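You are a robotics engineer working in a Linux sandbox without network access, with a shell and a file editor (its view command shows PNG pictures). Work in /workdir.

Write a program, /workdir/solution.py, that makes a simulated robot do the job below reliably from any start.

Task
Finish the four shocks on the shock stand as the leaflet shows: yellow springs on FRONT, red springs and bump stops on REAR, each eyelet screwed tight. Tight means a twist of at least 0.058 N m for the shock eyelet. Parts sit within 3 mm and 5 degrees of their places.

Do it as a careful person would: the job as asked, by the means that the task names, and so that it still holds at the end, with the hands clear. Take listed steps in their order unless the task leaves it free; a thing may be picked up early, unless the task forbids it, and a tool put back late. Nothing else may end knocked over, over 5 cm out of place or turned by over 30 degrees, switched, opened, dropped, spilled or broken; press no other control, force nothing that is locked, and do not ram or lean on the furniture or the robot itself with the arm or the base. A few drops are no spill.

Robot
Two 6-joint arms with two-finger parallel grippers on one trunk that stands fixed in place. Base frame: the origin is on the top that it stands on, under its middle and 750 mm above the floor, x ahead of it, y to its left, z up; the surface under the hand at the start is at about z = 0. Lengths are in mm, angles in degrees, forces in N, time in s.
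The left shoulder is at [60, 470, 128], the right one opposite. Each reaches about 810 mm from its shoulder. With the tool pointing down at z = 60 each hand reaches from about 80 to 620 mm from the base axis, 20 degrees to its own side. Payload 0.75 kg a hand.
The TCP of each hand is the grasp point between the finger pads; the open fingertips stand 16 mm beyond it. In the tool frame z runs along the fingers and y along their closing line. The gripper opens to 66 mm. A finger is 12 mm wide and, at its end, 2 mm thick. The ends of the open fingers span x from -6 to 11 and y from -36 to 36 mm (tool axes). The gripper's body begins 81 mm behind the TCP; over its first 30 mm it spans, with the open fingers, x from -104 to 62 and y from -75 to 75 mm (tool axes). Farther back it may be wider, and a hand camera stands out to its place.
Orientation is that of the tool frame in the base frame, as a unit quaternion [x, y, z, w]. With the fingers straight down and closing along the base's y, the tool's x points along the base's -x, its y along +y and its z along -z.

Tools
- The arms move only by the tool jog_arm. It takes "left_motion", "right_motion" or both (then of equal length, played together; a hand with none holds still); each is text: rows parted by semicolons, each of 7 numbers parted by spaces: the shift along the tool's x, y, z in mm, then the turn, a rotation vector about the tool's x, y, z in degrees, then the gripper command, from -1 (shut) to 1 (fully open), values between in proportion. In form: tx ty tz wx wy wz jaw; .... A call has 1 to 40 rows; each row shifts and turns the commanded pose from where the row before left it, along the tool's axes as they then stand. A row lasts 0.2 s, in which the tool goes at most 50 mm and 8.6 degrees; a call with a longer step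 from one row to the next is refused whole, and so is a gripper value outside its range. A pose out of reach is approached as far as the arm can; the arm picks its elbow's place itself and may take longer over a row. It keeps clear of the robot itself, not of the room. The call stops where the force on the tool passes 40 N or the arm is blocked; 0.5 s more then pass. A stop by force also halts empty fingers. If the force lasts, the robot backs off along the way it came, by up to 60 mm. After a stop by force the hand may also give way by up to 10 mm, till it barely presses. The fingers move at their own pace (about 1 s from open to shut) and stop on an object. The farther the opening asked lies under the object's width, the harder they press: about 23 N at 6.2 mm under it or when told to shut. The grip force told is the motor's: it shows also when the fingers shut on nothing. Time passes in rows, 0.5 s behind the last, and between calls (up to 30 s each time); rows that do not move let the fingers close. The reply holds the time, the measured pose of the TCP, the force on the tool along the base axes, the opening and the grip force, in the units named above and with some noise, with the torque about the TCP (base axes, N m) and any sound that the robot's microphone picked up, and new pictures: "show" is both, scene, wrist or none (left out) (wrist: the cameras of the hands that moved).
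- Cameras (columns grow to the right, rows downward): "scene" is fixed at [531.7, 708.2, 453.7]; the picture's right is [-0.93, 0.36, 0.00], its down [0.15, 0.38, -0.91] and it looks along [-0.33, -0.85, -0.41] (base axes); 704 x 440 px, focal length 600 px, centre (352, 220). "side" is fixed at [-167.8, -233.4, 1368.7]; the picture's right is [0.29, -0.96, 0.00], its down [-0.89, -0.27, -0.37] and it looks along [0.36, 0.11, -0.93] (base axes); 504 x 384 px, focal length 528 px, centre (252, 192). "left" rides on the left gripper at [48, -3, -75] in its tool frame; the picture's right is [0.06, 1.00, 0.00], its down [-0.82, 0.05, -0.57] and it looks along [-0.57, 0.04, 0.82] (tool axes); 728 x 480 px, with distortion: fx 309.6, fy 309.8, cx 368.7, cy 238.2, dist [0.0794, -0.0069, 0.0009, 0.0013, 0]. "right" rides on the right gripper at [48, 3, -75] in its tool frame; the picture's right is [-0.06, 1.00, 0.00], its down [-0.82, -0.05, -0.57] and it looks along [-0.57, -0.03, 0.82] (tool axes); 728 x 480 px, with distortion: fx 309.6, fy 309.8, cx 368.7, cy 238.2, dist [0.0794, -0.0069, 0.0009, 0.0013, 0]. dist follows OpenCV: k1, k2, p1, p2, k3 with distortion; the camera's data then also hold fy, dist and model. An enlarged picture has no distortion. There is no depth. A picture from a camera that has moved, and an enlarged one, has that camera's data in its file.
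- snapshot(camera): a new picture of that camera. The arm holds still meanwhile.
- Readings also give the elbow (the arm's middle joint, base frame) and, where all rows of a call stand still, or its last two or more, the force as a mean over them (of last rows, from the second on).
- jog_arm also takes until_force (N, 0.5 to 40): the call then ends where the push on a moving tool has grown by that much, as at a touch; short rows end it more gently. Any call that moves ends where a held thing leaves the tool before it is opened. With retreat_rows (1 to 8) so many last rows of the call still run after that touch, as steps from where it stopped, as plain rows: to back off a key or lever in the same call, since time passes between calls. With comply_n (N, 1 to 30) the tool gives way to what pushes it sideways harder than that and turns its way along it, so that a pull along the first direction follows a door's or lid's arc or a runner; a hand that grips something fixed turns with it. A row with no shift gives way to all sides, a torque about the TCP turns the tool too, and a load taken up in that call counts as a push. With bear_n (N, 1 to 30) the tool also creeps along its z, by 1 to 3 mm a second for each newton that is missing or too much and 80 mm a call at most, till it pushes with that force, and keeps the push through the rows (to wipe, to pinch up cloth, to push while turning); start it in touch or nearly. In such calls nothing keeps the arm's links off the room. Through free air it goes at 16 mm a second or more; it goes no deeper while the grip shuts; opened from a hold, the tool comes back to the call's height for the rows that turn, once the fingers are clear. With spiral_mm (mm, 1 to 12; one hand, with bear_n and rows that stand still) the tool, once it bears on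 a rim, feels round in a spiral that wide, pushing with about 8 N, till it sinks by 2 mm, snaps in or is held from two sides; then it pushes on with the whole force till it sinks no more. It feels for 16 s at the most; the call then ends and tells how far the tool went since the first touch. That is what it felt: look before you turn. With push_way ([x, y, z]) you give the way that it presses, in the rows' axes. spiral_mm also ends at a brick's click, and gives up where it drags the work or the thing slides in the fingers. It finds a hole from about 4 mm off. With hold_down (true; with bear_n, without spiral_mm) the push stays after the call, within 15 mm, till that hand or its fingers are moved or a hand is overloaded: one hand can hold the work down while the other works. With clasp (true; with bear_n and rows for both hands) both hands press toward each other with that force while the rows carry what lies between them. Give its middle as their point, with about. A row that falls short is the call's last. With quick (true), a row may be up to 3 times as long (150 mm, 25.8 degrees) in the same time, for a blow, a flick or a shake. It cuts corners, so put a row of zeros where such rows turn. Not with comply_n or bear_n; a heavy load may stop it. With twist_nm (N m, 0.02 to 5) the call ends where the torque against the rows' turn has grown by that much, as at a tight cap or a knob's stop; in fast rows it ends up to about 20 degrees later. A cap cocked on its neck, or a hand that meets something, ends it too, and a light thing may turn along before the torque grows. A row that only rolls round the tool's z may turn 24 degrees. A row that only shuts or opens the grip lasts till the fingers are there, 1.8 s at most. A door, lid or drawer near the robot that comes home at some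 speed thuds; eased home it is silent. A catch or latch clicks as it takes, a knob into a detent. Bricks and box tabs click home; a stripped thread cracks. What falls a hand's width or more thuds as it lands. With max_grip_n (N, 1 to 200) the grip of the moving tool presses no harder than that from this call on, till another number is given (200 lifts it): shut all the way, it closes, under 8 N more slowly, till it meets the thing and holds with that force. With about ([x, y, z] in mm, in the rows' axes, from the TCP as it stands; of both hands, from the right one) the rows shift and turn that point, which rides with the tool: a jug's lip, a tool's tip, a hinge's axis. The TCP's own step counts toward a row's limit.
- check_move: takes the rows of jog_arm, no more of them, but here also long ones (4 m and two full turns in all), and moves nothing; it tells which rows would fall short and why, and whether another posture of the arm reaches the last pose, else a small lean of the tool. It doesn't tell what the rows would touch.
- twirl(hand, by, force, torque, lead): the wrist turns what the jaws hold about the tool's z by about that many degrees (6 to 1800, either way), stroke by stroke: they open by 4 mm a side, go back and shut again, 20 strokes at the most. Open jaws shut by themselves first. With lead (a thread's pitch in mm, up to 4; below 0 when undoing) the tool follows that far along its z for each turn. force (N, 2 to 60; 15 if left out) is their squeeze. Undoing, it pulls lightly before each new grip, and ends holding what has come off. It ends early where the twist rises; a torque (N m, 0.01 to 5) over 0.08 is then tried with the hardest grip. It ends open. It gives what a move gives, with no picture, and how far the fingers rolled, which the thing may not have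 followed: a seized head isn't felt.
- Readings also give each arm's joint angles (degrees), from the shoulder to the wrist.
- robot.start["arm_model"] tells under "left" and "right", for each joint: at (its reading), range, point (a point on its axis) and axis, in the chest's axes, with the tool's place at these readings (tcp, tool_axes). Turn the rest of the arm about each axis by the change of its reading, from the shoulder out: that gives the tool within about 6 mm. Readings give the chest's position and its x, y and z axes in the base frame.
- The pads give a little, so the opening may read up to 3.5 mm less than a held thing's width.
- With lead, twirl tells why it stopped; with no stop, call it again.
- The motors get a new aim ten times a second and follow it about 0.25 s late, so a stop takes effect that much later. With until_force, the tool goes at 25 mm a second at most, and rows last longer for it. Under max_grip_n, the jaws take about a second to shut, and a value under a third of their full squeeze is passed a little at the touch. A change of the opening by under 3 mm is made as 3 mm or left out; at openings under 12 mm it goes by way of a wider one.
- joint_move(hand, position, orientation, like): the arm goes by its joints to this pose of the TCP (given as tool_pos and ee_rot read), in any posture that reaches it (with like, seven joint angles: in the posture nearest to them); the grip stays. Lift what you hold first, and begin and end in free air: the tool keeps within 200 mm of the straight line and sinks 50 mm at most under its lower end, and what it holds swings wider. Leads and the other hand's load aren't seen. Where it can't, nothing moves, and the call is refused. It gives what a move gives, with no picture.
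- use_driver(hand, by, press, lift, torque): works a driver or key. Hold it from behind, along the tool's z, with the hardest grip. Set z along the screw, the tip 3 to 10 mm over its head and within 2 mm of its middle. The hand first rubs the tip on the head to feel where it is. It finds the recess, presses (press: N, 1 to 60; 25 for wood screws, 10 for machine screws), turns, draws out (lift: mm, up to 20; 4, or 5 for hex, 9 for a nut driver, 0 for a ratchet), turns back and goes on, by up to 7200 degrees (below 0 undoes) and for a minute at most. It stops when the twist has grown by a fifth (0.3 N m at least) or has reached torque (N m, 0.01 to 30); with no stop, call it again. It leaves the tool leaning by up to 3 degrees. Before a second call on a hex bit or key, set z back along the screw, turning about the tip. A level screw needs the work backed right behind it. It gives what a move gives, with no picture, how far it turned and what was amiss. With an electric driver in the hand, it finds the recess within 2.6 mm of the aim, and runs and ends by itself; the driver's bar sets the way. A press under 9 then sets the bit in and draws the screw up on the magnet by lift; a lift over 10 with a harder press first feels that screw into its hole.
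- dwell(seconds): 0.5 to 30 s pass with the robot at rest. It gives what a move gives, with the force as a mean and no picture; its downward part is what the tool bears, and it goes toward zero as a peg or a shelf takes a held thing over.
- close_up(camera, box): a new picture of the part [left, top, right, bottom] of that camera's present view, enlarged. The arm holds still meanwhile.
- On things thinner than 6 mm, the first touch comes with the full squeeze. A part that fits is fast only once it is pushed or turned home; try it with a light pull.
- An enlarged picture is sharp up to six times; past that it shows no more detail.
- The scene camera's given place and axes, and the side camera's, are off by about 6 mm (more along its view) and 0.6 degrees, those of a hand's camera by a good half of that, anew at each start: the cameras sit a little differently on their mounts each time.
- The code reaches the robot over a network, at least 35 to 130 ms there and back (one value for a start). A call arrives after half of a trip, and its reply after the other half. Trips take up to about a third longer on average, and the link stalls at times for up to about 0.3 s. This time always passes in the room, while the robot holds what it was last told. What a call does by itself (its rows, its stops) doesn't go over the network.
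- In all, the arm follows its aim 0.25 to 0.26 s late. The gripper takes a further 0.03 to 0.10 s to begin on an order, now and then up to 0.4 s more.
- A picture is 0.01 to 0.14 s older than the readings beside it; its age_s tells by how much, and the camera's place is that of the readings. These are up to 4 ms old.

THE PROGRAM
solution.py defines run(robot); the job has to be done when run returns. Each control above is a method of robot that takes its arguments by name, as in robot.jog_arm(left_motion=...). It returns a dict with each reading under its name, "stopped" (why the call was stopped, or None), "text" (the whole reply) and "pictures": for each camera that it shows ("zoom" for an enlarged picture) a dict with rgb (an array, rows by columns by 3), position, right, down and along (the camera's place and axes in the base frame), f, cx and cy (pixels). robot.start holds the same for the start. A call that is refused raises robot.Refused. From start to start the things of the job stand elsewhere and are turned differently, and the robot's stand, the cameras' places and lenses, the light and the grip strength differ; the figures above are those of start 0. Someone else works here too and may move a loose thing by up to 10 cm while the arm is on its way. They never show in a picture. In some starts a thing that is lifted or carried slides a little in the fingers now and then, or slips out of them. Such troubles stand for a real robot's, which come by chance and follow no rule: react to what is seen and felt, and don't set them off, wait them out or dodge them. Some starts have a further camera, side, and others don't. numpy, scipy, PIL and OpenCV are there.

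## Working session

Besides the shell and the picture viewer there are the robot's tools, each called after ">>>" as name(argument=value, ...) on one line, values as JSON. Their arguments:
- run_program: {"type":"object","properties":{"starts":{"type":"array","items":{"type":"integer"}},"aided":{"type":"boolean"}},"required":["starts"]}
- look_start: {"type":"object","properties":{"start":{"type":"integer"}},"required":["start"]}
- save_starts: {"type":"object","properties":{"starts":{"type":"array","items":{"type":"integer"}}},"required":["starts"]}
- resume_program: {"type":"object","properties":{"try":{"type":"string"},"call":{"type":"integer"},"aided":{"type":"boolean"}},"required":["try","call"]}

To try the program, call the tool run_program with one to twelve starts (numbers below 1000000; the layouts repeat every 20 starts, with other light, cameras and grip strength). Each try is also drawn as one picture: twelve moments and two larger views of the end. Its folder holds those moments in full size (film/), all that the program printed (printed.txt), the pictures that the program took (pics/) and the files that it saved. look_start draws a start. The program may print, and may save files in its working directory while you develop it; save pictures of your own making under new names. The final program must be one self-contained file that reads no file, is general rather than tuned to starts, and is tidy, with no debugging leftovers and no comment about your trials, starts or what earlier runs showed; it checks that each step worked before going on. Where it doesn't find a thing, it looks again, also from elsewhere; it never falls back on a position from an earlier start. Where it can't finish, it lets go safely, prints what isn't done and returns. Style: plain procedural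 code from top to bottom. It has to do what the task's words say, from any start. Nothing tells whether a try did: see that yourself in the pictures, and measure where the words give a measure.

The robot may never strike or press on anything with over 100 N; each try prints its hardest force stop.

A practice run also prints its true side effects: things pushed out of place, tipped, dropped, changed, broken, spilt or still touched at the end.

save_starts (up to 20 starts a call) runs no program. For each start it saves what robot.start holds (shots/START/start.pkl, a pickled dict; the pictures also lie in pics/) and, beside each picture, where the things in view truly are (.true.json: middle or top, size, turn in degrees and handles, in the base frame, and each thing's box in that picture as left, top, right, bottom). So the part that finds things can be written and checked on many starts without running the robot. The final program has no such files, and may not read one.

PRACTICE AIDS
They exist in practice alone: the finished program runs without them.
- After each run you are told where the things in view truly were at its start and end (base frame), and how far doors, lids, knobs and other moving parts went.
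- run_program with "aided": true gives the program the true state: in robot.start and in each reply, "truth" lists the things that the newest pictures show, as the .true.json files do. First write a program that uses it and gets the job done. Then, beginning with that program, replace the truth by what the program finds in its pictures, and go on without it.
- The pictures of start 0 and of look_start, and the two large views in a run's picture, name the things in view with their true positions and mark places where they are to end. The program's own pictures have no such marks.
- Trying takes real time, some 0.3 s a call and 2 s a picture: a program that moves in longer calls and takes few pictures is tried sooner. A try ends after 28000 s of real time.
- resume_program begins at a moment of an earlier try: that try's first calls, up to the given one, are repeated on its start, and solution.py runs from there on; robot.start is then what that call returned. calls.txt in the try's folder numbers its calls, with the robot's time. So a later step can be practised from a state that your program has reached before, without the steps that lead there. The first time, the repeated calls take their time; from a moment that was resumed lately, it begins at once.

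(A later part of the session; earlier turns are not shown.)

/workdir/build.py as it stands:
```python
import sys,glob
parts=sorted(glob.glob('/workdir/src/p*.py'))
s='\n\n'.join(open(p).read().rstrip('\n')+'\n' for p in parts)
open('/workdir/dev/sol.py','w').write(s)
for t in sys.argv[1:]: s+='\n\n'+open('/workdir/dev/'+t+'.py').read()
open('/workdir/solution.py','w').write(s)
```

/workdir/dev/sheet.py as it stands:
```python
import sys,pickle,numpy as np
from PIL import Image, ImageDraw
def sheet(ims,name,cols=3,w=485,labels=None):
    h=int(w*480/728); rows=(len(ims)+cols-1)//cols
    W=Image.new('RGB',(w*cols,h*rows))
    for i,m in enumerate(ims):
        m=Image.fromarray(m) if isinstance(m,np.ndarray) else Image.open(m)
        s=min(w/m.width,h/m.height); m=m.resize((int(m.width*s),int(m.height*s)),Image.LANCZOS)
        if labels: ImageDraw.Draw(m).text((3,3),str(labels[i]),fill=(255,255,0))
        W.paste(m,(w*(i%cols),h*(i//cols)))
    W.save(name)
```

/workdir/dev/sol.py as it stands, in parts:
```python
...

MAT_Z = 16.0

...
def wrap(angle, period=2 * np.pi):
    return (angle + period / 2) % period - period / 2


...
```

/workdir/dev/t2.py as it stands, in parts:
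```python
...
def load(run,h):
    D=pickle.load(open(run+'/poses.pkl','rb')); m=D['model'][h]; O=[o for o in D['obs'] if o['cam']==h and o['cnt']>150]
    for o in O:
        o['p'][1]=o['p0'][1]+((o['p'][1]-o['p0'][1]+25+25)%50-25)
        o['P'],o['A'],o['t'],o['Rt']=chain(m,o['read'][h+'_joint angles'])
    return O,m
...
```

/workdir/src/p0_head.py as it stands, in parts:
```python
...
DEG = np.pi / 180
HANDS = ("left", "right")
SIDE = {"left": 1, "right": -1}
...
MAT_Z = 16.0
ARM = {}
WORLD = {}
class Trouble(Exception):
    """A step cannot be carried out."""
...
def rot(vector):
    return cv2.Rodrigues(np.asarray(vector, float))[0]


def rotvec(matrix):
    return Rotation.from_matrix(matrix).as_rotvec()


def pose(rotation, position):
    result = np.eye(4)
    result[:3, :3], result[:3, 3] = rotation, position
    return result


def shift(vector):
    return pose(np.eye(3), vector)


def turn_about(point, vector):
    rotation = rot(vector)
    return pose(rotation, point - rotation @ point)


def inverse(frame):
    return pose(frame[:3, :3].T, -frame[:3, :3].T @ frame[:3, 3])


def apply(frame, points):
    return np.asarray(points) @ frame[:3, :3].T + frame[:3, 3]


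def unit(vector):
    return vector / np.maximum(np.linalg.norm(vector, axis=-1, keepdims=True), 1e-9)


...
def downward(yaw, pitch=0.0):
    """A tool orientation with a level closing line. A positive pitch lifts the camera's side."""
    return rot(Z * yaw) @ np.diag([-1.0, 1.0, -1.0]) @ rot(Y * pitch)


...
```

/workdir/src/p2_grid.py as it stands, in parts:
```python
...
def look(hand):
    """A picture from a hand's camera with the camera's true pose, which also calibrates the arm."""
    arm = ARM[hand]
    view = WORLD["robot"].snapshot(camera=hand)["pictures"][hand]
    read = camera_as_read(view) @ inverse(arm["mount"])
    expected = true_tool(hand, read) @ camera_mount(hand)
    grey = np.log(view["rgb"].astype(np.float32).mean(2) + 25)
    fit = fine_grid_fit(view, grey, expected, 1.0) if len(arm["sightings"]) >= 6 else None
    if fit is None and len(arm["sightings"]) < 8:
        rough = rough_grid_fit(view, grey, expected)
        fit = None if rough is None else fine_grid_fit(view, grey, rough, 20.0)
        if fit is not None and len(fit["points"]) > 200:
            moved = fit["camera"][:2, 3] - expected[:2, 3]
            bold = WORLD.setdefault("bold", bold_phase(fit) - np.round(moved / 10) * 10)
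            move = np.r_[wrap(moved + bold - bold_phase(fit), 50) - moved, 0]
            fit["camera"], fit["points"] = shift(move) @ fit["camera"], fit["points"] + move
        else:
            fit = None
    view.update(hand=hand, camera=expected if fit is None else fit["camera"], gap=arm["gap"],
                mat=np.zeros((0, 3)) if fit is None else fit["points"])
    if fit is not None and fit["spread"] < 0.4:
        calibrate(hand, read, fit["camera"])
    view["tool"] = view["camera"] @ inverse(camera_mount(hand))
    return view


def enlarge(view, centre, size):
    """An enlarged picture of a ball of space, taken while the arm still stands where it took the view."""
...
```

>>> run_program(starts=[0])

```text
start 0: the program ran to its end; ended at 21 s after 74 calls; force stops 2, the hardest at 47 N; side effects: shock stand tipped; picture: runs/021_start0/film.png
truly, at the start (base frame, mm): preload collar middle [323.0, 152.0, 21.0], turned -65.0 degrees; short spring middle [430.0, 143.0, 47.0], turned -90.0 degrees; spring cup middle [465.0, 4.0, 22.0], turned -97.0 degrees; preload collar middle [512.0, -398.0, 5.0], turned 167.0 degrees; short spring middle [437.0, -215.0, 47.0], turned -131.0 degrees; spring cup middle [379.0, -405.0, 6.0], turned 147.0 degrees; preload collar middle [384.0, 96.0, 21.0], turned -44.0 degrees; long spring middle [430.0, 85.0, 54.0], turned -90.0 degrees; spring cup middle [213.0, 78.0, 22.0], turned -136.0 degrees; bump stop middle [448.0, 203.0, 22.0], turned -176.0 degrees; preload collar middle [176.0, -328.0, 5.0], turned -117.0 degrees; long spring middle [430.0, -293.0, 54.0], turned -90.0 degrees; spring cup middle [343.0, -254.0, 22.0], turned 84.0 degrees; bump stop middle [430.0, -351.0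, 22.0], turned -90.0 degrees; shock eyelet middle [270.0, 201.0, 30.0], turned -90.0 degrees; shock eyelet middle [270.0, -351.0, 30.0], turned -90.0 degrees
truly, at the end (base frame, mm): preload collar middle [323.0, 152.0, 21.0], turned -65.0 degrees; short spring middle [430.0, 143.0, 47.0], turned -90.0 degrees; spring cup middle [465.0, 4.0, 22.0], turned -97.0 degrees; preload collar middle [512.0, -398.0, 5.0], turned 167.0 degrees; short spring middle [437.0, -215.0, 47.0], turned -131.0 degrees; spring cup middle [379.0, -405.0, 6.0], turned 147.0 degrees; preload collar middle [384.0, 96.0, 21.0], turned -44.0 degrees; long spring middle [430.0, 85.0, 54.0], turned -90.0 degrees; spring cup middle [213.0, 78.0, 22.0], turned -136.0 degrees; bump stop middle [448.0, 203.0, 22.0], turned -176.0 degrees; preload collar middle [176.0, -328.0, 5.0], turned -117.0 degrees; long spring middle [430.0, -293.0, 54.0], turned -90.0 degrees; spring cup middle [343.0, -254.0, 22.0], turned 83.0 degrees; bump stop middle [430.0, -351.0, 22.0], turned -90.0 degrees; shock eyelet middle [270.0, 201.0, 30.0], turned -90.0 degrees; shock eyelet middle [350.0, 201.0, 30.0], turned -90.0 degrees
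[163.36 -20.00 220.00] wrist [163.36 -20.00 419.74] q [ 77.06 -57.71  51.35   0.00  96.37  77.06] row 1 (row 1: the arm would meet the robot's body; short by 4.0 mm and 0.0 degrees; no clear posture reaches t
[163.36 -20.00 220.00] wrist [163.36 -20.00 419.74] q [ 77.06 -57.71  51.35   0.00  96.37 -12.94] row 1 (row 1: the arm would meet the robot's body; short by 4.0 mm and 0.0 degrees; no clear posture reaches t
[ 142.27 -100.00  220.00] wrist [ 142.27 -100.00  419.74] q [ 77.46 -75.06  75.76   0.00  89.30  77.46] row 1 (row 1: the arm would meet the robot's body; short by 4.0 mm and 0.0 degrees; no clear posture reaches t
[150.70 -20.00  60.00] wrist [150.70 -20.00 259.74] q [ 78.60 -53.60  76.00   0.00  67.60  78.60] row 1 (row 1: the arm would meet the robot's body; short by 5.0 mm and 0.0 degrees; no clear posture reaches t
[289.92 -20.00 200.00] wrist [161.53 -20.00 353.01] q [ 77.28 -57.79  64.24 -40.07  76.90  84.38] row 1 (row 1: the arm would meet the robot's body; short by 4.0 mm and 0.0 degrees; no clear posture reaches t
[ 273.05 -100.00  200.00] wrist [ 144.66 -100.00  353.01] q [ 77.11 -73.44  86.55 -41.29  71.74  88.75] row 1 (row 1: the arm would meet the robot's body; short by 4.0 mm and 0.0 degrees; no clear posture reaches t
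[  62.11 -100.00  200.00] wrist [ 146.52 -100.00  381.03] q [ 76.83 -74.32  82.24  24.31  88.31  74.76] 
[  87.42 -300.00   60.00] wrist [  87.42 -300.00  259.74] q [  80.83 -105.08  138.09    0.00   56.99   80.83] row 1 (row 1: the arm would meet the robot's body; short by 3.0 mm and 0.0 degrees; no clear posture reaches t
[ 188.67 -440.00   60.00] wrist [ 188.67 -440.00  259.74] q [  13.08 -115.33  144.14    0.00   61.19   13.08] row 1 (row 1: the arm would meet the robot's body; short by 3.0 mm and 0.0 degrees; no clear posture reaches t
```

```bash
cd /workdir
cat > src/p1_arm.py <<'E'
# ---------------------------------------------------------------- the arms

HAND_TO_TOOL = np.array([[0.0, 0, 1], [0, 1, 0], [-1, 0, 0]])
FRICTION = np.array([0.3, 0.5, 0.4, 0.15, 0.1, 0.3]) * DEG
SAG = np.array([0.0, 0.9, 0.55, 0.0, 0.15, 0.1]) * DEG
LOWEST_ANGLES = np.array([-73, -112, 13, -150, 15, -170]) * DEG
HIGHEST_ANGLES = np.array([73, 40, 132, 150, 122, 170]) * DEG
CALIBRATION_SPREAD = np.r_[[2.5 * DEG] * 6, [4.0] * 3, [0.4 * DEG] * 3, [6.0, 6.0, 3.0], [0.2 * DEG] * 3]
FULL_GAP = 66.0


def set_up_arms(robot):
    start = robot.start
    for hand in HANDS:
        model = start["arm_model"][hand]
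        points = np.array([model["point"][1], model["point"][3], model["point"][5], model["tcp"]])
        ARM[hand] = {"shoulder": points[0] + start["chest position"],
                     "links": np.linalg.norm(np.diff(points, axis=0), axis=1),
                     "errors": np.zeros(18), "foot": np.eye(4), "sightings": [], "residual": None,
                     "sag": SAG.copy(), "bias": np.zeros(6), "passes": 0, "in step": False,
                     "opening": FULL_GAP, "held": None}
    take_readings(start)
    for hand in HANDS:
        ARM[hand]["aim"] = ARM[hand]["read"]
        ARM[hand]["mount"] = inverse(ARM[hand]["read"]) @ camera_as_read(start["pictures"][hand])


def take_readings(reply):
    for hand in HANDS:
        if hand + "_tool_pos" in reply:
            rotation = Rotation.from_quat(reply[hand + "_ee_rot"]).as_matrix()
            ARM[hand].update(read=pose(rotation, reply[hand + "_tool_pos"]), gap=reply[hand + "_finger_gap"],
                             force=np.array(reply[hand + "_ft_force"]), twist=reply[hand + "_torque"][2])
    return reply


def camera_as_read(picture):
    axes = np.array([picture["right"], picture["down"], picture["along"]]).T
    return pose(Rotation.from_matrix(axes).as_matrix(), picture["position"])


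def joints(hand, tool):
    """Pan, lift, elbow bend, forearm roll, wrist pitch and spin for a pose of the tool."""
    upper, fore, palm = ARM[hand]["links"]
    wrist = tool[:3, 3] - palm * tool[:3, 2] - ARM[hand]["shoulder"]
    pan = np.arctan2(wrist[1], wrist[0])
    bend = np.arccos(min((wrist @ wrist - upper ** 2 - fore ** 2) / (2 * upper * fore), 1.0))
    lift = -np.arctan2(wrist[2], np.hypot(*wrist[:2])) - np.arctan2(fore * np.sin(bend), upper + fore * np.cos(bend))
    rest = (rot(Z * pan) @ rot(Y * (lift + bend))).T @ tool[:3, :3] @ HAND_TO_TOOL.T
    return np.array([pan, lift, bend, np.arctan2(rest[1, 0], -rest[2, 0]),
                     np.arctan2(np.hypot(*rest[0, 1:]), rest[0, 0]), np.arctan2(rest[0, 1], rest[0, 2])])


def linkage(hand, angles):
    """A point on each joint's axis, the axes, and the pose of the tool."""
    upper, fore, palm = ARM[hand]["links"]
    point, rotation, points, axes = ARM[hand]["shoulder"], np.eye(3), [], []
    for axis, angle, length in zip((Z, Y, Y, X, Y, X), angles, (0, upper, fore, 0, 0, palm)):
        points.append(point)
        axes.append(rotation @ axis)
        rotation = rotation @ rot(axis * angle)
        point = point + length * rotation[:, 0]
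    return np.array(points), np.array(axes), pose(rotation @ HAND_TO_TOOL, point)


def arm_foot(hand, errors):
    return shift(errors[12:15]) @ turn_about(ARM[hand]["shoulder"], errors[15:18])


def camera_mount(hand, errors=None):
    errors = ARM[hand]["errors"] if errors is None else errors
    return ARM[hand]["mount"] @ pose(rot(errors[9:12]), errors[6:9])


def with_residual(hand, tool, sign):
    """Near the last picture, adds or takes off what the arm's model could not explain in that picture."""
    if ARM[hand]["residual"] is None:
        return tool
    seen_at, move, turn = ARM[hand]["residual"]
    apart = np.linalg.norm(tool[:3, 3] - seen_at[:3, 3]) + 150 * np.linalg.norm(tool[:3, :3] - seen_at[:3, :3])
    weight = sign * np.exp(-(apart / 120) ** 2)
    return pose(rot(turn * weight) @ tool[:3, :3], tool[:3, 3] + move * weight)


def tool_at(hand, angles):
    """The true pose of the tool when the joints read these angles."""
    arm = ARM[hand]
    return with_residual(hand, arm["foot"] @ linkage(hand, angles + arm["errors"][:6])[2], 1)


def true_tool(hand):
    return tool_at(hand, joints(hand, ARM[hand]["read"]))


def angles_for(hand, tool):
    """What the joints read when the tool truly has this pose."""
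    arm = ARM[hand]
    return joints(hand, inverse(arm["foot"]) @ with_residual(hand, tool, -1)) - arm["errors"][:6]


def reach_margin(hand, tool):
    """The angle that the joint nearest to its limit has left."""
    angles = angles_for(hand, tool)
    return min(np.min(angles - LOWEST_ANGLES), np.min(HIGHEST_ANGLES - angles))


def leaned(hand, tool, pivot=None):
    """The pose, leaned toward the shoulder about a point as far as reaching it requires."""
    pivot = tool[:3, 3] if pivot is None else pivot
    axis = unit(np.cross(pivot - ARM[hand]["shoulder"], Z))
    for lean in np.r_[np.arange(0, 6, 0.25), np.arange(6, 45)] * DEG:
        result = turn_about(pivot, axis * lean) @ tool
        angles = angles_for(hand, result)
        if angles[2] > LOWEST_ANGLES[2] and angles[4] < HIGHEST_ANGLES[4]:
            return result
    return tool


def calibrate(hand, read, camera):
    """Fits the offsets of joints, camera and foot to all places at which the camera has seen itself."""
    arm = ARM[hand]
    arm["sightings"] = arm["sightings"][:10] + arm["sightings"][10:][-20:] + [(joints(hand, read), camera)]
    errors = arm["errors"]
    for _ in range(3 if len(arm["sightings"]) < 6 else 1):
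        normal, pull = np.diag(CALIBRATION_SPREAD ** -2), -errors * CALIBRATION_SPREAD ** -2
        foot, mount = arm_foot(hand, errors), camera_mount(hand, errors)
        for angles, seen in arm["sightings"]:
            points, axes, tool = linkage(hand, angles + errors[:6])
            points, expected = apply(foot, points), foot @ tool @ mount
            place, rotation, zero = expected[:3, 3], expected[:3, :3], np.zeros((3, 3))
            slope = np.block([[np.cross(axes, place - points).T, rotation, zero, np.eye(3),
                               np.cross(np.eye(3), place - points[0]).T],
                              [axes.T, zero, rotation, zero, np.eye(3)]])
            miss = np.r_[seen[:3, 3] - place, rotvec(seen[:3, :3] @ rotation.T)]
            weight = np.r_[[0.25] * 3, [0.05 * DEG] * 3] ** -2
            if len(arm["sightings"]) > 6:
                weight = weight / np.sqrt(1 + miss ** 2 @ weight / 12)
            normal += slope.T * weight @ slope
            pull += slope.T * weight @ miss
        errors = errors + np.linalg.solve(normal, pull)
    arm.update(errors=errors, foot=arm_foot(hand, errors), residual=None)
    seen, expected = camera @ inverse(camera_mount(hand)), tool_at(hand, joints(hand, read))
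    arm["residual"] = (seen, seen[:3, 3] - expected[:3, 3], rotvec(seen[:3, :3] @ expected[:3, :3].T))


def jog(hand, rows, rest=1, **options):
    """Plays rows of shifts and turns (in degrees) with the present opening, and then rows of rest."""
    arm = ARM[hand]
    jaw = 2 * arm["opening"] / FULL_GAP - 1
    rows = [[*row, jaw] for row in list(rows) + [np.zeros(6)] * rest]
    for first in range(0, len(rows), 40):
        text = ";".join(" ".join("%.4f" % value for value in row) for row in rows[first:first + 40])
        reply = take_readings(WORLD["robot"].jog_arm(**{hand + "_motion": text}, **options))
        if reply["stopped"] or "out of reach" in reply["text"]:
            arm.update({"aim": arm["read"], "in step": False})
            return reply["stopped"] or "the pose is out of reach"
    return None


def play(hand, path, rest=1, **options):
    """Sends the motors' aim through the given joint angles, one row each."""
    rows = []
    for angles in path:
        aim = linkage(hand, np.r_[angles[:2], max(angles[2], 4 * DEG), angles[3:]])[2]
        step = inverse(ARM[hand]["aim"]) @ aim
        turn = rotvec(step[:3, :3])
        count = int(max(np.linalg.norm(step[:3, 3]) / 48, np.linalg.norm(turn) / (8.4 * DEG))) + 1
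        rows += [np.r_[rot(turn * i / count).T @ step[:3, 3], turn / DEG] / count for i in range(count)]
        ARM[hand]["aim"] = aim
    stop = jog(hand, rows, rest, **options)
    if stop:
        raise Trouble("the %s arm was stopped: %s" % (hand, stop))


def set_opening(hand, opening, **options):
    ARM[hand]["opening"] = opening
    play(hand, [], **options)


def get_in_step(hand):
    """Gives the arm an aim that is exactly known. The hand has to be in free air."""
    aim = linkage(hand, joints(hand, ARM[hand]["read"]) - ARM[hand]["sag"])[2]
    try:
        take_readings(WORLD["robot"].joint_move(hand=hand, position=aim[:3, 3].tolist(),
                                                orientation=Rotation.from_matrix(aim[:3, :3]).as_quat().tolist()))
        ARM[hand].update({"aim": aim, "in step": True})
    except WORLD["robot"].Refused as refusal:
        print("The %s arm goes on from its readings: %s" % (hand, refusal))


def follow(hand, legs, pace=36.0, rest=1):
    """Moves along legs, each a list of joint angles, at up to pace mm a row and easing at their ends."""
    arm = ARM[hand]
    last, path = joints(hand, arm["aim"]), []
    for leg in legs:
        corners = np.array([last] + [angles - arm["sag"] for angles in leg])
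        tools = np.array([linkage(hand, angles)[2] for angles in corners])
        lengths = np.maximum(np.linalg.norm(np.diff(tools[:, :3, 3], axis=0), axis=1) / pace,
                             np.linalg.norm(np.diff(tools[:, :3, :3], axis=0), axis=(1, 2)) / (11 * DEG))
        way = np.r_[0, np.cumsum(lengths + 1e-6)]
        count = int(1.4 * way[-1]) + 1
        shares = np.arange(1, count + 1) / count
        eased = (shares - 0.4 * np.sin(2 * np.pi * shares) / (2 * np.pi)) * way[-1]
        path += list(np.array([np.interp(eased, way, column) for column in corners.T]).T)
        last = corners[-1]
    play(hand, path, rest)
    arm.update(bias=np.zeros(6), passes=0)


def descent(hand, tool):
    """How the joints turn for each mm straight down. The shoulder always takes a share, so it does not stick."""
    points, axes, read = linkage(hand, angles_for(hand, tool))
    slope = np.r_[np.cross(axes, read[:3, 3] - points).T, axes.T * 30]
    wanted = np.r_[-Z, 0, 0, 0]
    rates = np.linalg.solve(slope.T @ slope + np.diag([0, 0, 150.0, 0, 0, 0]), slope.T @ wanted)
    if rates[1] < 0.065 * DEG:
        others = [0, 2, 3, 4, 5]
        rates[1] = 0.065 * DEG
        rates[others] = np.linalg.lstsq(slope[:, others], wanted - slope[:, 1] * rates[1], rcond=None)[0]
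    return rates


def come_down(hand, tool, run_up=12.0):
    """Comes down on a pose with a run-up in every joint, so that friction leaves the same lag each time."""
    arm = ARM[hand]
    goal, way = angles_for(hand, tool), descent(hand, tool) * run_up
    signs = np.where(np.abs(way) > 0.25 * DEG, np.sign(way), 1)
    extra = signs * np.maximum(1.3 * DEG - np.abs(way), 0)
    end = goal - arm["sag"] - arm["bias"] + FRICTION * signs
    play(hand, [end - way - extra * share for share in (1, 1, 0.5)]
         + [end - way * share for share in (1, 0.75, 0.5, 0.25, 0)])
    return joints(hand, arm["read"]) - goal


def offset_from(hand, tool):
    return true_tool(hand)[:3, 3] - tool[:3, 3]


def hover(hand, tool, tolerance, passes=4):
    """Comes down on a pose in free air until it is met, and learns how the arm lags there."""
    arm = ARM[hand]
    for _ in range(passes):
        miss = come_down(hand, tool)
        arm["bias"] = arm["bias"] + miss / (arm["passes"] + 1.3)
        arm["passes"] = min(arm["passes"] + 1, 2)
        offset = offset_from(hand, tool)
        if np.hypot(*offset[:2]) < tolerance and abs(offset[2]) < 2.0:
            break


def sink(hand, depth, **options):
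    """Moves the aim on straight down, or up if the depth is negative."""
    start, rates = joints(hand, ARM[hand]["aim"]), descent(hand, true_tool(hand))
    count = int(abs(depth) / 3) + 1
    play(hand, [start + rates * depth * (i + 1) / count for i in range(count)], **options)
E
python3 - <<'E'
import re
p='/workdir/src/p2_grid.py'; s=open(p).read()
s=s.replace('expected = true_tool(hand, read) @ camera_mount(hand)','expected = tool_at(hand, joints(hand, read)) @ camera_mount(hand)')
open(p,'w').write(s)
p='/workdir/src/p0_head.py'; s=open(p).read()
s=s.replace('''def turn_about(''','''def lifted(frame, height):
    return shift(Z * height) @ frame


def turn_about(''')
open(p,'w').write(s)
E
cat > src/p3_room.py <<'E'
# ---------------------------------------------------------------- obstacles and ways round them

PAD = np.array([2.5, 0.0, 16.0])
TRAVEL_HEIGHT = 108.0


def hand_points(opening):
    """Points on the skin of the fingers and of the gripper's body, in the tool's frame."""
    points = []
    for back in (0, 3, 7, 12, 18, 25, 33, 42, 52, 63, 74, 86):
        for across in (-1, 0, 1):
            for out in (0, 2 + 0.21 * back):
                points += [[PAD[0] + across * (5.3 + 0.26 * back), side * (opening / 2 + out), PAD[2] - back]
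                           for side in (-1, 1)]
    for left, right, half, low, high in ((-38, 28, 75, -78, -125), (28, 62, 10, -75, -97), (-112, -40, 32, -90, -142)):
        xs, ys = (np.linspace(a, b, int((b - a) / 15) + 2) for a, b in ((left, right), (-half, half)))
        points += [[x, y, low] for x in xs for y in ys]
        points += [[x, y, z] for x in (left, right) for y in ys[::2] for z in ((low + high) / 2, high)]
    points += [[40 * np.cos(angle), 40 * np.sin(angle), z] for angle in np.arange(8) * np.pi / 4 for z in (-160, -215)]
    return np.array(points)


def part_points(part):
    """Points round a part, in the frame in which its pose is given."""
    shape = SHAPES[part["kind"]]
    angles = np.arange(12) * np.pi / 6
    ring = np.c_[np.cos(angles), np.sin(angles), np.zeros(12)] * shape["radius"]
    levels = np.linspace(-0.5, 0.5, int(shape["height"] / 15) + 2) * shape["height"]
    return apply(part["pose"], np.vstack([ring + Z * level for level in levels]))


def carried_points(hand):
    arm = ARM[hand]
    if arm["held"] is None:
        return hand_points(arm["opening"])
    return np.vstack([hand_points(arm["gap"]), part_points(arm["held"])])


def obstacles(leave_out=()):
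    """Upright cylinders (x, y, radius, top) round the loose things and the shocks."""
    rows = [[0.0, 0.0, 50.0, 900.0]] + [[*ARM[hand]["shoulder"][:2], 110.0, 170.0] for hand in HANDS]
    rows += WORLD["lumps"]
    for part in WORLD["parts"]:
        if not any(part is other for other in leave_out):
            points = part_points(part)
            radius = np.linalg.norm(points[:, :2] - part["pose"][:2, 3], axis=1).max()
            rows.append([*part["pose"][:2, 3], radius, points[:, 2].max()])
    for shock in WORLD["shocks"]:
        if not any(shock is other for other in leave_out):
            rows += [[*shock["foot"][:2], radius, top] for radius, top in shock_outline(shock)]
    return np.array(rows)


def beyond_box(points, box):
    """How far points lie outside a box (lower and upper corner) as seen from above; negative inside."""
    outside = np.maximum(box[0] - points[..., :2], points[..., :2] - box[1])
    return np.linalg.norm(np.maximum(outside, 0), axis=-1) + np.minimum(outside.max(-1), 0)


def apart(beside, above):
    return np.hypot(np.maximum(beside, 0), np.maximum(above, 0)) + np.minimum(np.maximum(beside, above), 0)


def clearance(points, cylinders):
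    """The distance from each point to the nearest thing that stands on the table or the board."""
    low, high = points[:, :2].min(0), points[:, :2].max(0)
    near = cylinders[beyond_box(cylinders, (low, high)) < cylinders[:, 2] + 30]
    result = np.full(len(points), 30.0)
    if len(near):
        beside = np.linalg.norm(points[:, None, :2] - near[:, :2], axis=2) - near[:, 2]
        result = np.minimum(result, apart(beside, points[:, 2:] - near[:, 3]).min(1))
    return np.minimum(result, apart(beyond_box(points, WORLD["stand"]), points[:, 2] - STAND_Z))


def headroom(points):
    """The distance from each point to the table or the board."""
    return np.minimum(points[:, 2], apart(beyond_box(points, WORLD["board"]), points[:, 2] - MAT_Z))


def outreach(points):
    """How deep points go into the space round the board where other things may stand."""
    ahead = points[:, 0] - WORLD["board"][1][0] - 15
    aside = np.maximum(points[:, 1] - WORLD["board"][1][1], WORLD["board"][0][1] - points[:, 1]) - 70
    return max(0.0, (ahead - 0.6 * points[:, 2]).max(), np.minimum(aside, 125 - points[:, 2]).max())


def column(hand, tool, height):
    """The joint angles along the vertical from a pose up to a height above it."""
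    return [angles_for(hand, leaned(hand, lifted(tool, rise)) if rise else tool)
            for rise in np.linspace(0, height, int(height / 12) + 2)]


def plan_travel(hand, goal):
    """Legs straight up, across by the joints, and straight down, which keep clear of everything."""
    start, points, cylinders = true_tool(hand), carried_points(hand), obstacles()
    lowest = [apply(tool, points)[:, 2].min() for tool in (start, goal)]
    best = None
    for level in TRAVEL_HEIGHT + np.array([8, 40, 60, 75, 90, 110, 135]):
        up, down = (column(hand, tool, max(level - low, 0)) for tool, low in zip((start, goal), lowest))
        across = np.linspace(up[-1], down[-1], int(np.abs(up[-1] - down[-1]) @ [14, 14, 10, 6, 6, 3]) + 2)
        clouds = [apply(tool_at(hand, angles), points) for angles in across]
        room = min(min(clearance(cloud, cylinders).min(), cloud[:, 2].min() - TRAVEL_HEIGHT + 20) for cloud in clouds)
        room -= max(outreach(cloud) for cloud in clouds) / 5
        if best is None or room > best[0] + 1:
            best = room, [leg for leg in (up, across, down[::-1]) if np.ptp(leg, axis=0).max() > 1e-4]
        if room >= 15:
            break
    if best[0] < 2:
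        raise Trouble("the %s hand has no free way" % hand)
    return best[1]


def travel(hand, goal, rest=1):
    if not ARM[hand]["in step"]:
        tool = true_tool(hand)
        lowest = apply(tool, carried_points(hand))[:, 2].min()
        follow(hand, [column(hand, tool, max(TRAVEL_HEIGHT + 70 - lowest, 0))])
        get_in_step(hand)
    if WORLD["working"] not in (None, hand):
        park(WORLD["working"])
    WORLD["working"] = hand
    follow(hand, plan_travel(hand, goal), rest=rest)


def park(hand):
    travel(hand, pose(downward(-SIDE[hand] * 30 * DEG), [230, SIDE[hand] * 370, 260]))
    WORLD["working"] = None


def sight_pose(hand, point, yaw, pitch, distance):
    """The pose of the tool from which its camera has a point ahead, above the fingers."""
    camera = pose(downward(yaw, pitch), [0, 0, 0]) @ camera_mount(hand)
    return pose(downward(yaw, pitch), point - apply(camera, unit(np.array([0, -0.12, 1])) * distance))


def look_at(hand, point, size, slant, earlier=(), leave_out=()):
    """An enlarged picture of a place, slanted so far from above and from another side than the earlier views."""
    now, points = joints(hand, ARM[hand]["read"]), carried_points(hand)
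    cylinders, screens = obstacles(), obstacles(leave_out)
    choices = []
    for yaw in np.arange(18) * 20 * DEG:
        for pitch in 28 * DEG - slant + np.array([0, -10, 10]) * DEG:
            for distance in (190, 230, 270, 310):
                tool = sight_pose(hand, point, yaw, pitch, distance)
                if reach_margin(hand, tool) < 3 * DEG:
                    continue
                cloud = apply(tool, points)
                if cloud[:, 2].min() < TRAVEL_HEIGHT + 10 or clearance(cloud, cylinders).min() < 20:
                    continue
                way = unit((tool @ camera_mount(hand))[:3, 3] - point)
                sight = clearance(point + np.outer(np.arange(20, 160, 7), way), screens).min()
                turns = [np.arccos(min(way @ unit(view["camera"][:3, 3] - point), 1)) for view in earlier]
                cost = (np.abs(angles_for(hand, tool) - now) @ [1, 1, 1, 0.5, 0.5, 0.5] + distance / 150
                        + 3 * abs(np.arccos(way[2]) - slant) + outreach(cloud) / 10 + 0.3 * max(0, 14 - sight)
                        + 8 * sum(max(0, 45 * DEG - turn) for turn in turns))
                choices.append((cost, tool))
                break
    if not choices:
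        raise Trouble("the %s hand cannot look at that place" % hand)
    travel(hand, min(choices, key=lambda choice: choice[0])[1], rest=3)
    return enlarge(look(hand), point, size)
E
```

```text
(no output)
```

```bash
cd /workdir; cat > src/p4_shapes.py <<'E'
# ---------------------------------------------------------------- the shapes of the parts

SHAPES = {"collar": {"radius": 13.5, "height": 9.0}, "bump stop": {"radius": 6.5, "height": 12.0},
          "short spring": {"radius": 12.0, "height": 62.0}, "long spring": {"radius": 12.0, "height": 76.0},
          "cup": {"radius": 12.9, "height": 12.5}, "eyelet": {"radius": 7.5, "height": 28.5}}


def shock_outline(shock):
    return [(14, 100), (4, 148)]
E
sed -i 's/^MAT_Z = 16.0/MAT_Z = 16.0\nSTAND_Z = 32.0/' src/p0_head.py
cat > src/p5_survey.py <<'E'
# ---------------------------------------------------------------- finding things

# What each camera looks at first: x, y to the hand's own side, yaw and pitch in degrees, distance.
SURVEY = ((350, 170, 0, 5, 370), (350, 200, -50, 0, 360), (350, 280, -100, 20, 290), (440, 310, -150, 25, 290),
          (450, 130, -150, 25, 290), (350, 20, -125, 25, 290), (230, 90, -110, 28, 290), (230, 260, 0, 20, 290),
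          (330, 380, 50, 15, 310), (400, 250, -20, -15, 430))


def survey(hand):
    views = []
    for x, y, yaw, pitch, distance in SURVEY:
        tool = sight_pose(hand, np.array([x, SIDE[hand] * y, MAT_Z]), SIDE[hand] * yaw * DEG, pitch * DEG, distance)
        follow(hand, [np.linspace(joints(hand, ARM[hand]["read"]), angles_for(hand, leaned(hand, tool)), 6)[1:]], rest=3)
        views.append(look(hand))
    return views
E
python3 build.py; cat > /tmp/a.py <<'E'
import sys,pickle; sys.path.insert(0,'/workdir/dev')
from sol import *
np.set_printoptions(precision=0,suppress=True,linewidth=170)
class R: start=pickle.load(open('/workdir/shots/0/start.pkl','rb'))
set_up_arms(R); hand='right'; last=None
for x, y, yaw, pitch, distance in SURVEY:
    t=sight_pose(hand, np.array([x, SIDE[hand] * y, MAT_Z]), SIDE[hand] * yaw * DEG, pitch * DEG, distance); l=leaned(hand,t); q=angles_for(hand,l)
    low=0 if last is None else min(apply(tool_at(hand,a),hand_points(66))[:,2].min() for a in np.linspace(last,q,8)); last=q
    print(t[:3,3],q/DEG,round(reach_margin(hand,t)/DEG),round(apply(l,hand_points(66))[:,2].min()),round(low),outreach if 0 else '',apply(l,hand_points(66))[:,0].max().round())
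print(len(hand_points(66)))
E
python3 /tmp/a.py
```

```text
[ 246. -163.  278.] [ 56. -76.  66.   4. 103.  57.] 17 261 0  370.0
[ 267. -289.  259.] [ 41. -95.  90.   0.  95.  -9.] 17 243 243  363.0
[ 349. -302.  216.] [ 40. -78.  82. -17.  96. -60.] 26 200 200  423.0
[ 441. -316.  218.] [  33.  -77.   83.  -23.   74. -113.] 35 202 197  472.0
[ 451. -136.  218.] [  50.  -50.   44.  -25.   92. -102.] 23 202 202  482.0
[349. -26. 218.] [ 65. -34.  15. -25. 111. -66.] -13 196 196  397.0
[224. -85. 217.] [ 74. -51.  46. -18. 118. -41.] -1 202 196  290.0
[ 209. -256.  216.] [ 45. -89.  94.  14.  99.  45.] 23 200 200  362.0
[ 306. -344.  233.] [ 17. -91.  93.  14.  94.  68.] 21 217 200  415.0
[ 183. -320.  270.] [  61. -118.  105.  -10.   91.   40.] -6 252 217  273.0
324
```

```bash
cd /workdir; python3 - <<'E'
p='/workdir/src/p5_survey.py'; s=open(p).read()
s=s.replace('(350, 20, -125, 25, 290), (230, 90, -110, 28, 290)','(350, 50, -110, 28, 290), (250, 120, -110, 28, 290)').replace('(400, 250, -20, -15, 430)','(450, 250, -20, -15, 430)')
open(p,'w').write(s)
E
cat > dev/hooks.py <<'E'
import pickle as _pk, time as _tm, os
np.set_printoptions(precision=2, suppress=True, linewidth=170, sign=' ', floatmode='fixed')
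def dump(name,obj): _pk.dump(obj,open(name,'wb'))
def state(): return {'ARM':ARM,'WORLD':{k:v for k,v in WORLD.items() if k!='robot'}}
def start_no(): return int(os.getcwd().split('start')[-1].split('_')[0])
def restore(robot,path):
    x=_pk.load(open('/workdir/runs/'+path,'rb')); ARM.update(x[0]['ARM']); WORLD.update(x[0]['WORLD']); WORLD['robot']=robot; return x[1:]
def brief(r): return ' | '.join(l for l in r['text'].split('\n') if not l.startswith(('left','chest','right','clock')))
E
cat > dev/collect.py <<'E'
def run(robot):
    set_up_arms(robot); TR={}
    class Spy:
        Refused=robot.Refused
        def __getattr__(s,n):
            def f(**k):
                r=getattr(robot,n)(**k)
                if n=='snapshot':
                    t=r['truth']; t=t['things'] if isinstance(t,dict) and 'things' in t else t
                    for x in t: TR[(x['name'],tuple(np.round(np.array(x['centre'])/1)))]=x
                return r
            return f
    WORLD.update(robot=Spy(),lumps=[],parts=[],shocks=[],working=None); V=[]; t0=_tm.time()
    home=lambda h: follow(h,[np.linspace(joints(h,ARM[h]['read']),angles_for(h,pose(downward(-SIDE[h]*30*DEG),[230,SIDE[h]*370,260])),6)[1:]])
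    for h in HANDS: get_in_step(h); home(h)
    for h in HANDS: V+=survey(h); home(h)
    off=np.r_[wrap(WORLD['bold']-[0,25],50),0]; t1=_tm.time()
    n=start_no()%20; c=-75 if n in (0,2,5,7,12,19) else -25 if n==6 else 25
    C=np.array([350,c])+off[:2]
    WORLD.update(board=(C-[142,313],C+[142,313]),stand=(C-[38,115],C+[38,115]),shocks=[{'foot':np.r_[C+[0,d],32]} for d in (-84,-28,28,84)])
    names={'preload collar':'collar','spring cup':'cup','shock eyelet':'eyelet'}; T=list(TR.values())
    WORLD['parts']=[{'kind':names.get(t['name'],t['name']),'pose':shift(np.array(t['centre'])+off),'truth':t} for t in T]
    dump('survey.pkl',(state(),V,off)); Z_=[]; seen={}
    for h in HANDS:
        for p in sorted(WORLD['parts'],key=lambda p:p['pose'][1,3]):
            P=p['pose'][:3,3]
            if (P[1]>0)!=(h=='left'): continue
            odd=p['truth']['tilt']!=0 or P[2]<16
            if not odd and seen.get(p['kind'],0)>=1: continue
            seen[p['kind']]=seen.get(p['kind'],0)+(not odd); vs=[]
            for slant in (12,35):
                try: vs.append(look_at(h,P,50+SHAPES[p['kind']]['height']*.7,slant*DEG,vs,[p]))
                except Trouble as e: print(p['kind'],P,e)
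            Z_.append((p,vs))
    dump('close.pkl',Z_); print(len(T),off,[len(v['mat']) for v in V],'t %.0f %.0f'%(t1-t0,_tm.time()-t1),len(Z_))
E
python3 build.py hooks collect
```

```text
(no output)
```

>>> run_program(starts=[0,5], aided=true)

```text
start 0: the program ran to its end; ended at 180 s after 101 calls; force stops 0; side effects: none; picture: runs/022_start0/film.png
truly, at the start (base frame, mm): preload collar middle [323.0, 152.0, 21.0], turned -65.0 degrees; short spring middle [430.0, 143.0, 47.0], turned -90.0 degrees; spring cup middle [465.0, 4.0, 22.0], turned -97.0 degrees; preload collar middle [512.0, -398.0, 5.0], turned 167.0 degrees; short spring middle [437.0, -215.0, 47.0], turned -131.0 degrees; spring cup middle [379.0, -405.0, 6.0], turned 147.0 degrees; preload collar middle [384.0, 96.0, 21.0], turned -44.0 degrees; long spring middle [430.0, 85.0, 54.0], turned -90.0 degrees; spring cup middle [213.0, 78.0, 22.0], turned -136.0 degrees; bump stop middle [448.0, 203.0, 22.0], turned -176.0 degrees; preload collar middle [176.0, -328.0, 5.0], turned -117.0 degrees; long spring middle [430.0, -293.0, 54.0], turned -90.0 degrees; spring cup middle [343.0, -254.0, 22.0], turned 84.0 degrees; bump stop middle [430.0, -351.0, 22.0], turned -90.0 degrees; shock eyelet middle [270.0, 201.0, 30.0], turned -90.0 degrees; shock eyelet middle [270.0, -351.0, 30.0], turned -90.0 degrees
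truly, at the end (base frame, mm): preload collar middle [323.0, 152.0, 21.0], turned -65.0 degrees; short spring middle [430.0, 143.0, 47.0], turned -90.0 degrees; spring cup middle [465.0, 4.0, 22.0], turned -97.0 degrees; preload collar middle [512.0, -398.0, 5.0], turned 167.0 degrees; short spring middle [437.0, -215.0, 47.0], turned -131.0 degrees; spring cup middle [379.0, -405.0, 6.0], turned 147.0 degrees; preload collar middle [384.0, 96.0, 21.0], turned -44.0 degrees; long spring middle [430.0, 85.0, 54.0], turned -90.0 degrees; spring cup middle [213.0, 78.0, 22.0], turned -136.0 degrees; bump stop middle [448.0, 203.0, 22.0], turned -176.0 degrees; preload collar middle [176.0, -328.0, 5.0], turned -117.0 degrees; long spring middle [430.0, -293.0, 54.0], turned -90.0 degrees; spring cup middle [343.0, -254.0, 22.0], turned 84.0 degrees; shock eyelet middle [270.0, 201.0, 30.0], turned -90.0 degrees; shock eyelet middle [270.0, -351.0, 30.0], turned -90.0 degrees; shock eyelet middle [350.0, 201.0, 30.0], turned -90.0 degrees
17 [ 0.00 -5.00  0.00] [842, 674, 711, 635, 945, 1298, 1057, 340, 0, 620, 1135, 960, 1166, 941, 1036, 1083, 1062, 740, 712, 950] t 62 56 9

start 5: the program ran to its end; ended at 243 s after 126 calls; force stops 0; side effects: none; picture: runs/022_start5/film.png
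truly, at the start (base frame, mm): preload collar middle [196.0, 151.0, 5.0], turned -46.0 degrees; short spring middle [442.0, 163.0, 47.0], turned -43.0 degrees; spring cup middle [245.0, 39.0, 22.0], turned 126.0 degrees; preload collar middle [500.0, -340.0, 13.0], turned -146.0 degrees; short spring middle [430.0, -235.0, 47.0], turned -90.0 degrees; spring cup middle [443.0, -409.0, 6.0], turned -105.0 degrees; preload collar middle [235.0, -98.0, 21.0], turned -147.0 degrees; long spring middle [430.0, 85.0, 54.0], turned -90.0 degrees; spring cup middle [322.0, 244.0, 13.0], turned 5.0 degrees; bump stop middle [430.0, 201.0, 22.0], turned -90.0 degrees; preload collar middle [374.0, -435.0, 5.0], turned -167.0 degrees; long spring middle [430.0, -293.0, 54.0], turned -90.0 degrees; spring cup middle [282.0, -427.0, 6.0], turned -159.0 degrees; shock eyelet middle [280.0, 215.0, 21.0], turned -37.0 degrees; shock eyelet middle [270.0, -351.0, 30.0], turned -90.0 degrees; shock eyelet middle [350.0, 201.0, 30.0], turned -90.0 degrees
truly, at the end (base frame, mm): preload collar middle [196.0, 151.0, 5.0], turned -46.0 degrees; short spring middle [442.0, 163.0, 47.0], turned -43.0 degrees; spring cup middle [245.0, 39.0, 22.0], turned 126.0 degrees; preload collar middle [500.0, -340.0, 13.0], turned -146.0 degrees; short spring middle [430.0, -235.0, 47.0], turned -90.0 degrees; spring cup middle [443.0, -409.0, 6.0], turned -105.0 degrees; preload collar middle [235.0, -98.0, 21.0], turned -147.0 degrees; long spring middle [430.0, 85.0, 54.0], turned -90.0 degrees; spring cup middle [322.0, 244.0, 13.0], turned 5.0 degrees; bump stop middle [430.0, 201.0, 22.0], turned -90.0 degrees; preload collar middle [374.0, -435.0, 5.0], turned -167.0 degrees; long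 spring middle [430.0, -293.0, 54.0], turned -90.0 degrees; spring cup middle [282.0, -427.0, 6.0], turned -159.0 degrees; shock eyelet middle [280.0, 215.0, 21.0], turned -37.0 degrees; shock eyelet middle [270.0, -351.0, 30.0], turned -90.0 degrees; shock eyelet middle [350.0, 201.0, 30.0], turned -90.0 degrees
17 [ 0.00  5.00  0.00] [549, 201, 438, 435, 603, 947, 734, 0, 0, 321, 1150, 1111, 1261, 976, 1075, 1331, 1108, 829, 736, 1091] t 59 87 13
```

```bash
cd /workdir; cat > /tmp/a.py <<'E'
import sys,pickle; sys.path.insert(0,'/workdir/dev')
from sheet import sheet
st,V,off=pickle.load(open('runs/022_start5/survey.pkl','rb'))
sheet([v['rgb'] for v in V],'v/a.png',4,380,list(range(20)))
print([(p['kind'],p['truth']['centre'],p['truth']['tilt']) for p in st['WORLD']['parts'] if p['kind'] in('eyelet','bump stop')])
for h in st['ARM']: print(st['ARM'][h]['errors'].round(3))
E
python3 /tmp/a.py
```

```text
[('bump stop', [430.0, 201.0, 22.0], 0), ('eyelet', [280.0, 215.0, 21.0], 98), ('eyelet', [270.0, -351.0, 30.0], 0), ('eyelet', [350.0, 201.0, 30.0], 0), ('bump stop', [446.0, -344.0, 22.0], 0)]
[-1.000e-02 -0.000e+00  4.000e-03  3.000e-02 -8.000e-03  1.500e-02
 -3.100e-02  8.250e-01 -3.964e+00  3.000e-03  1.000e-03  1.000e-03
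 -2.140e+00  2.577e+00  2.600e-01  2.000e-03 -3.000e-03 -0.000e+00]
[-9.000e-03 -3.000e-03  6.000e-03  2.700e-02  2.800e-02 -7.600e-02
 -6.180e-01  3.216e+00 -1.748e+00  6.000e-03  3.000e-03 -0.000e+00
  7.404e+00  5.034e+00 -6.830e-01 -1.000e-03  0.000e+00 -0.000e+00]
```

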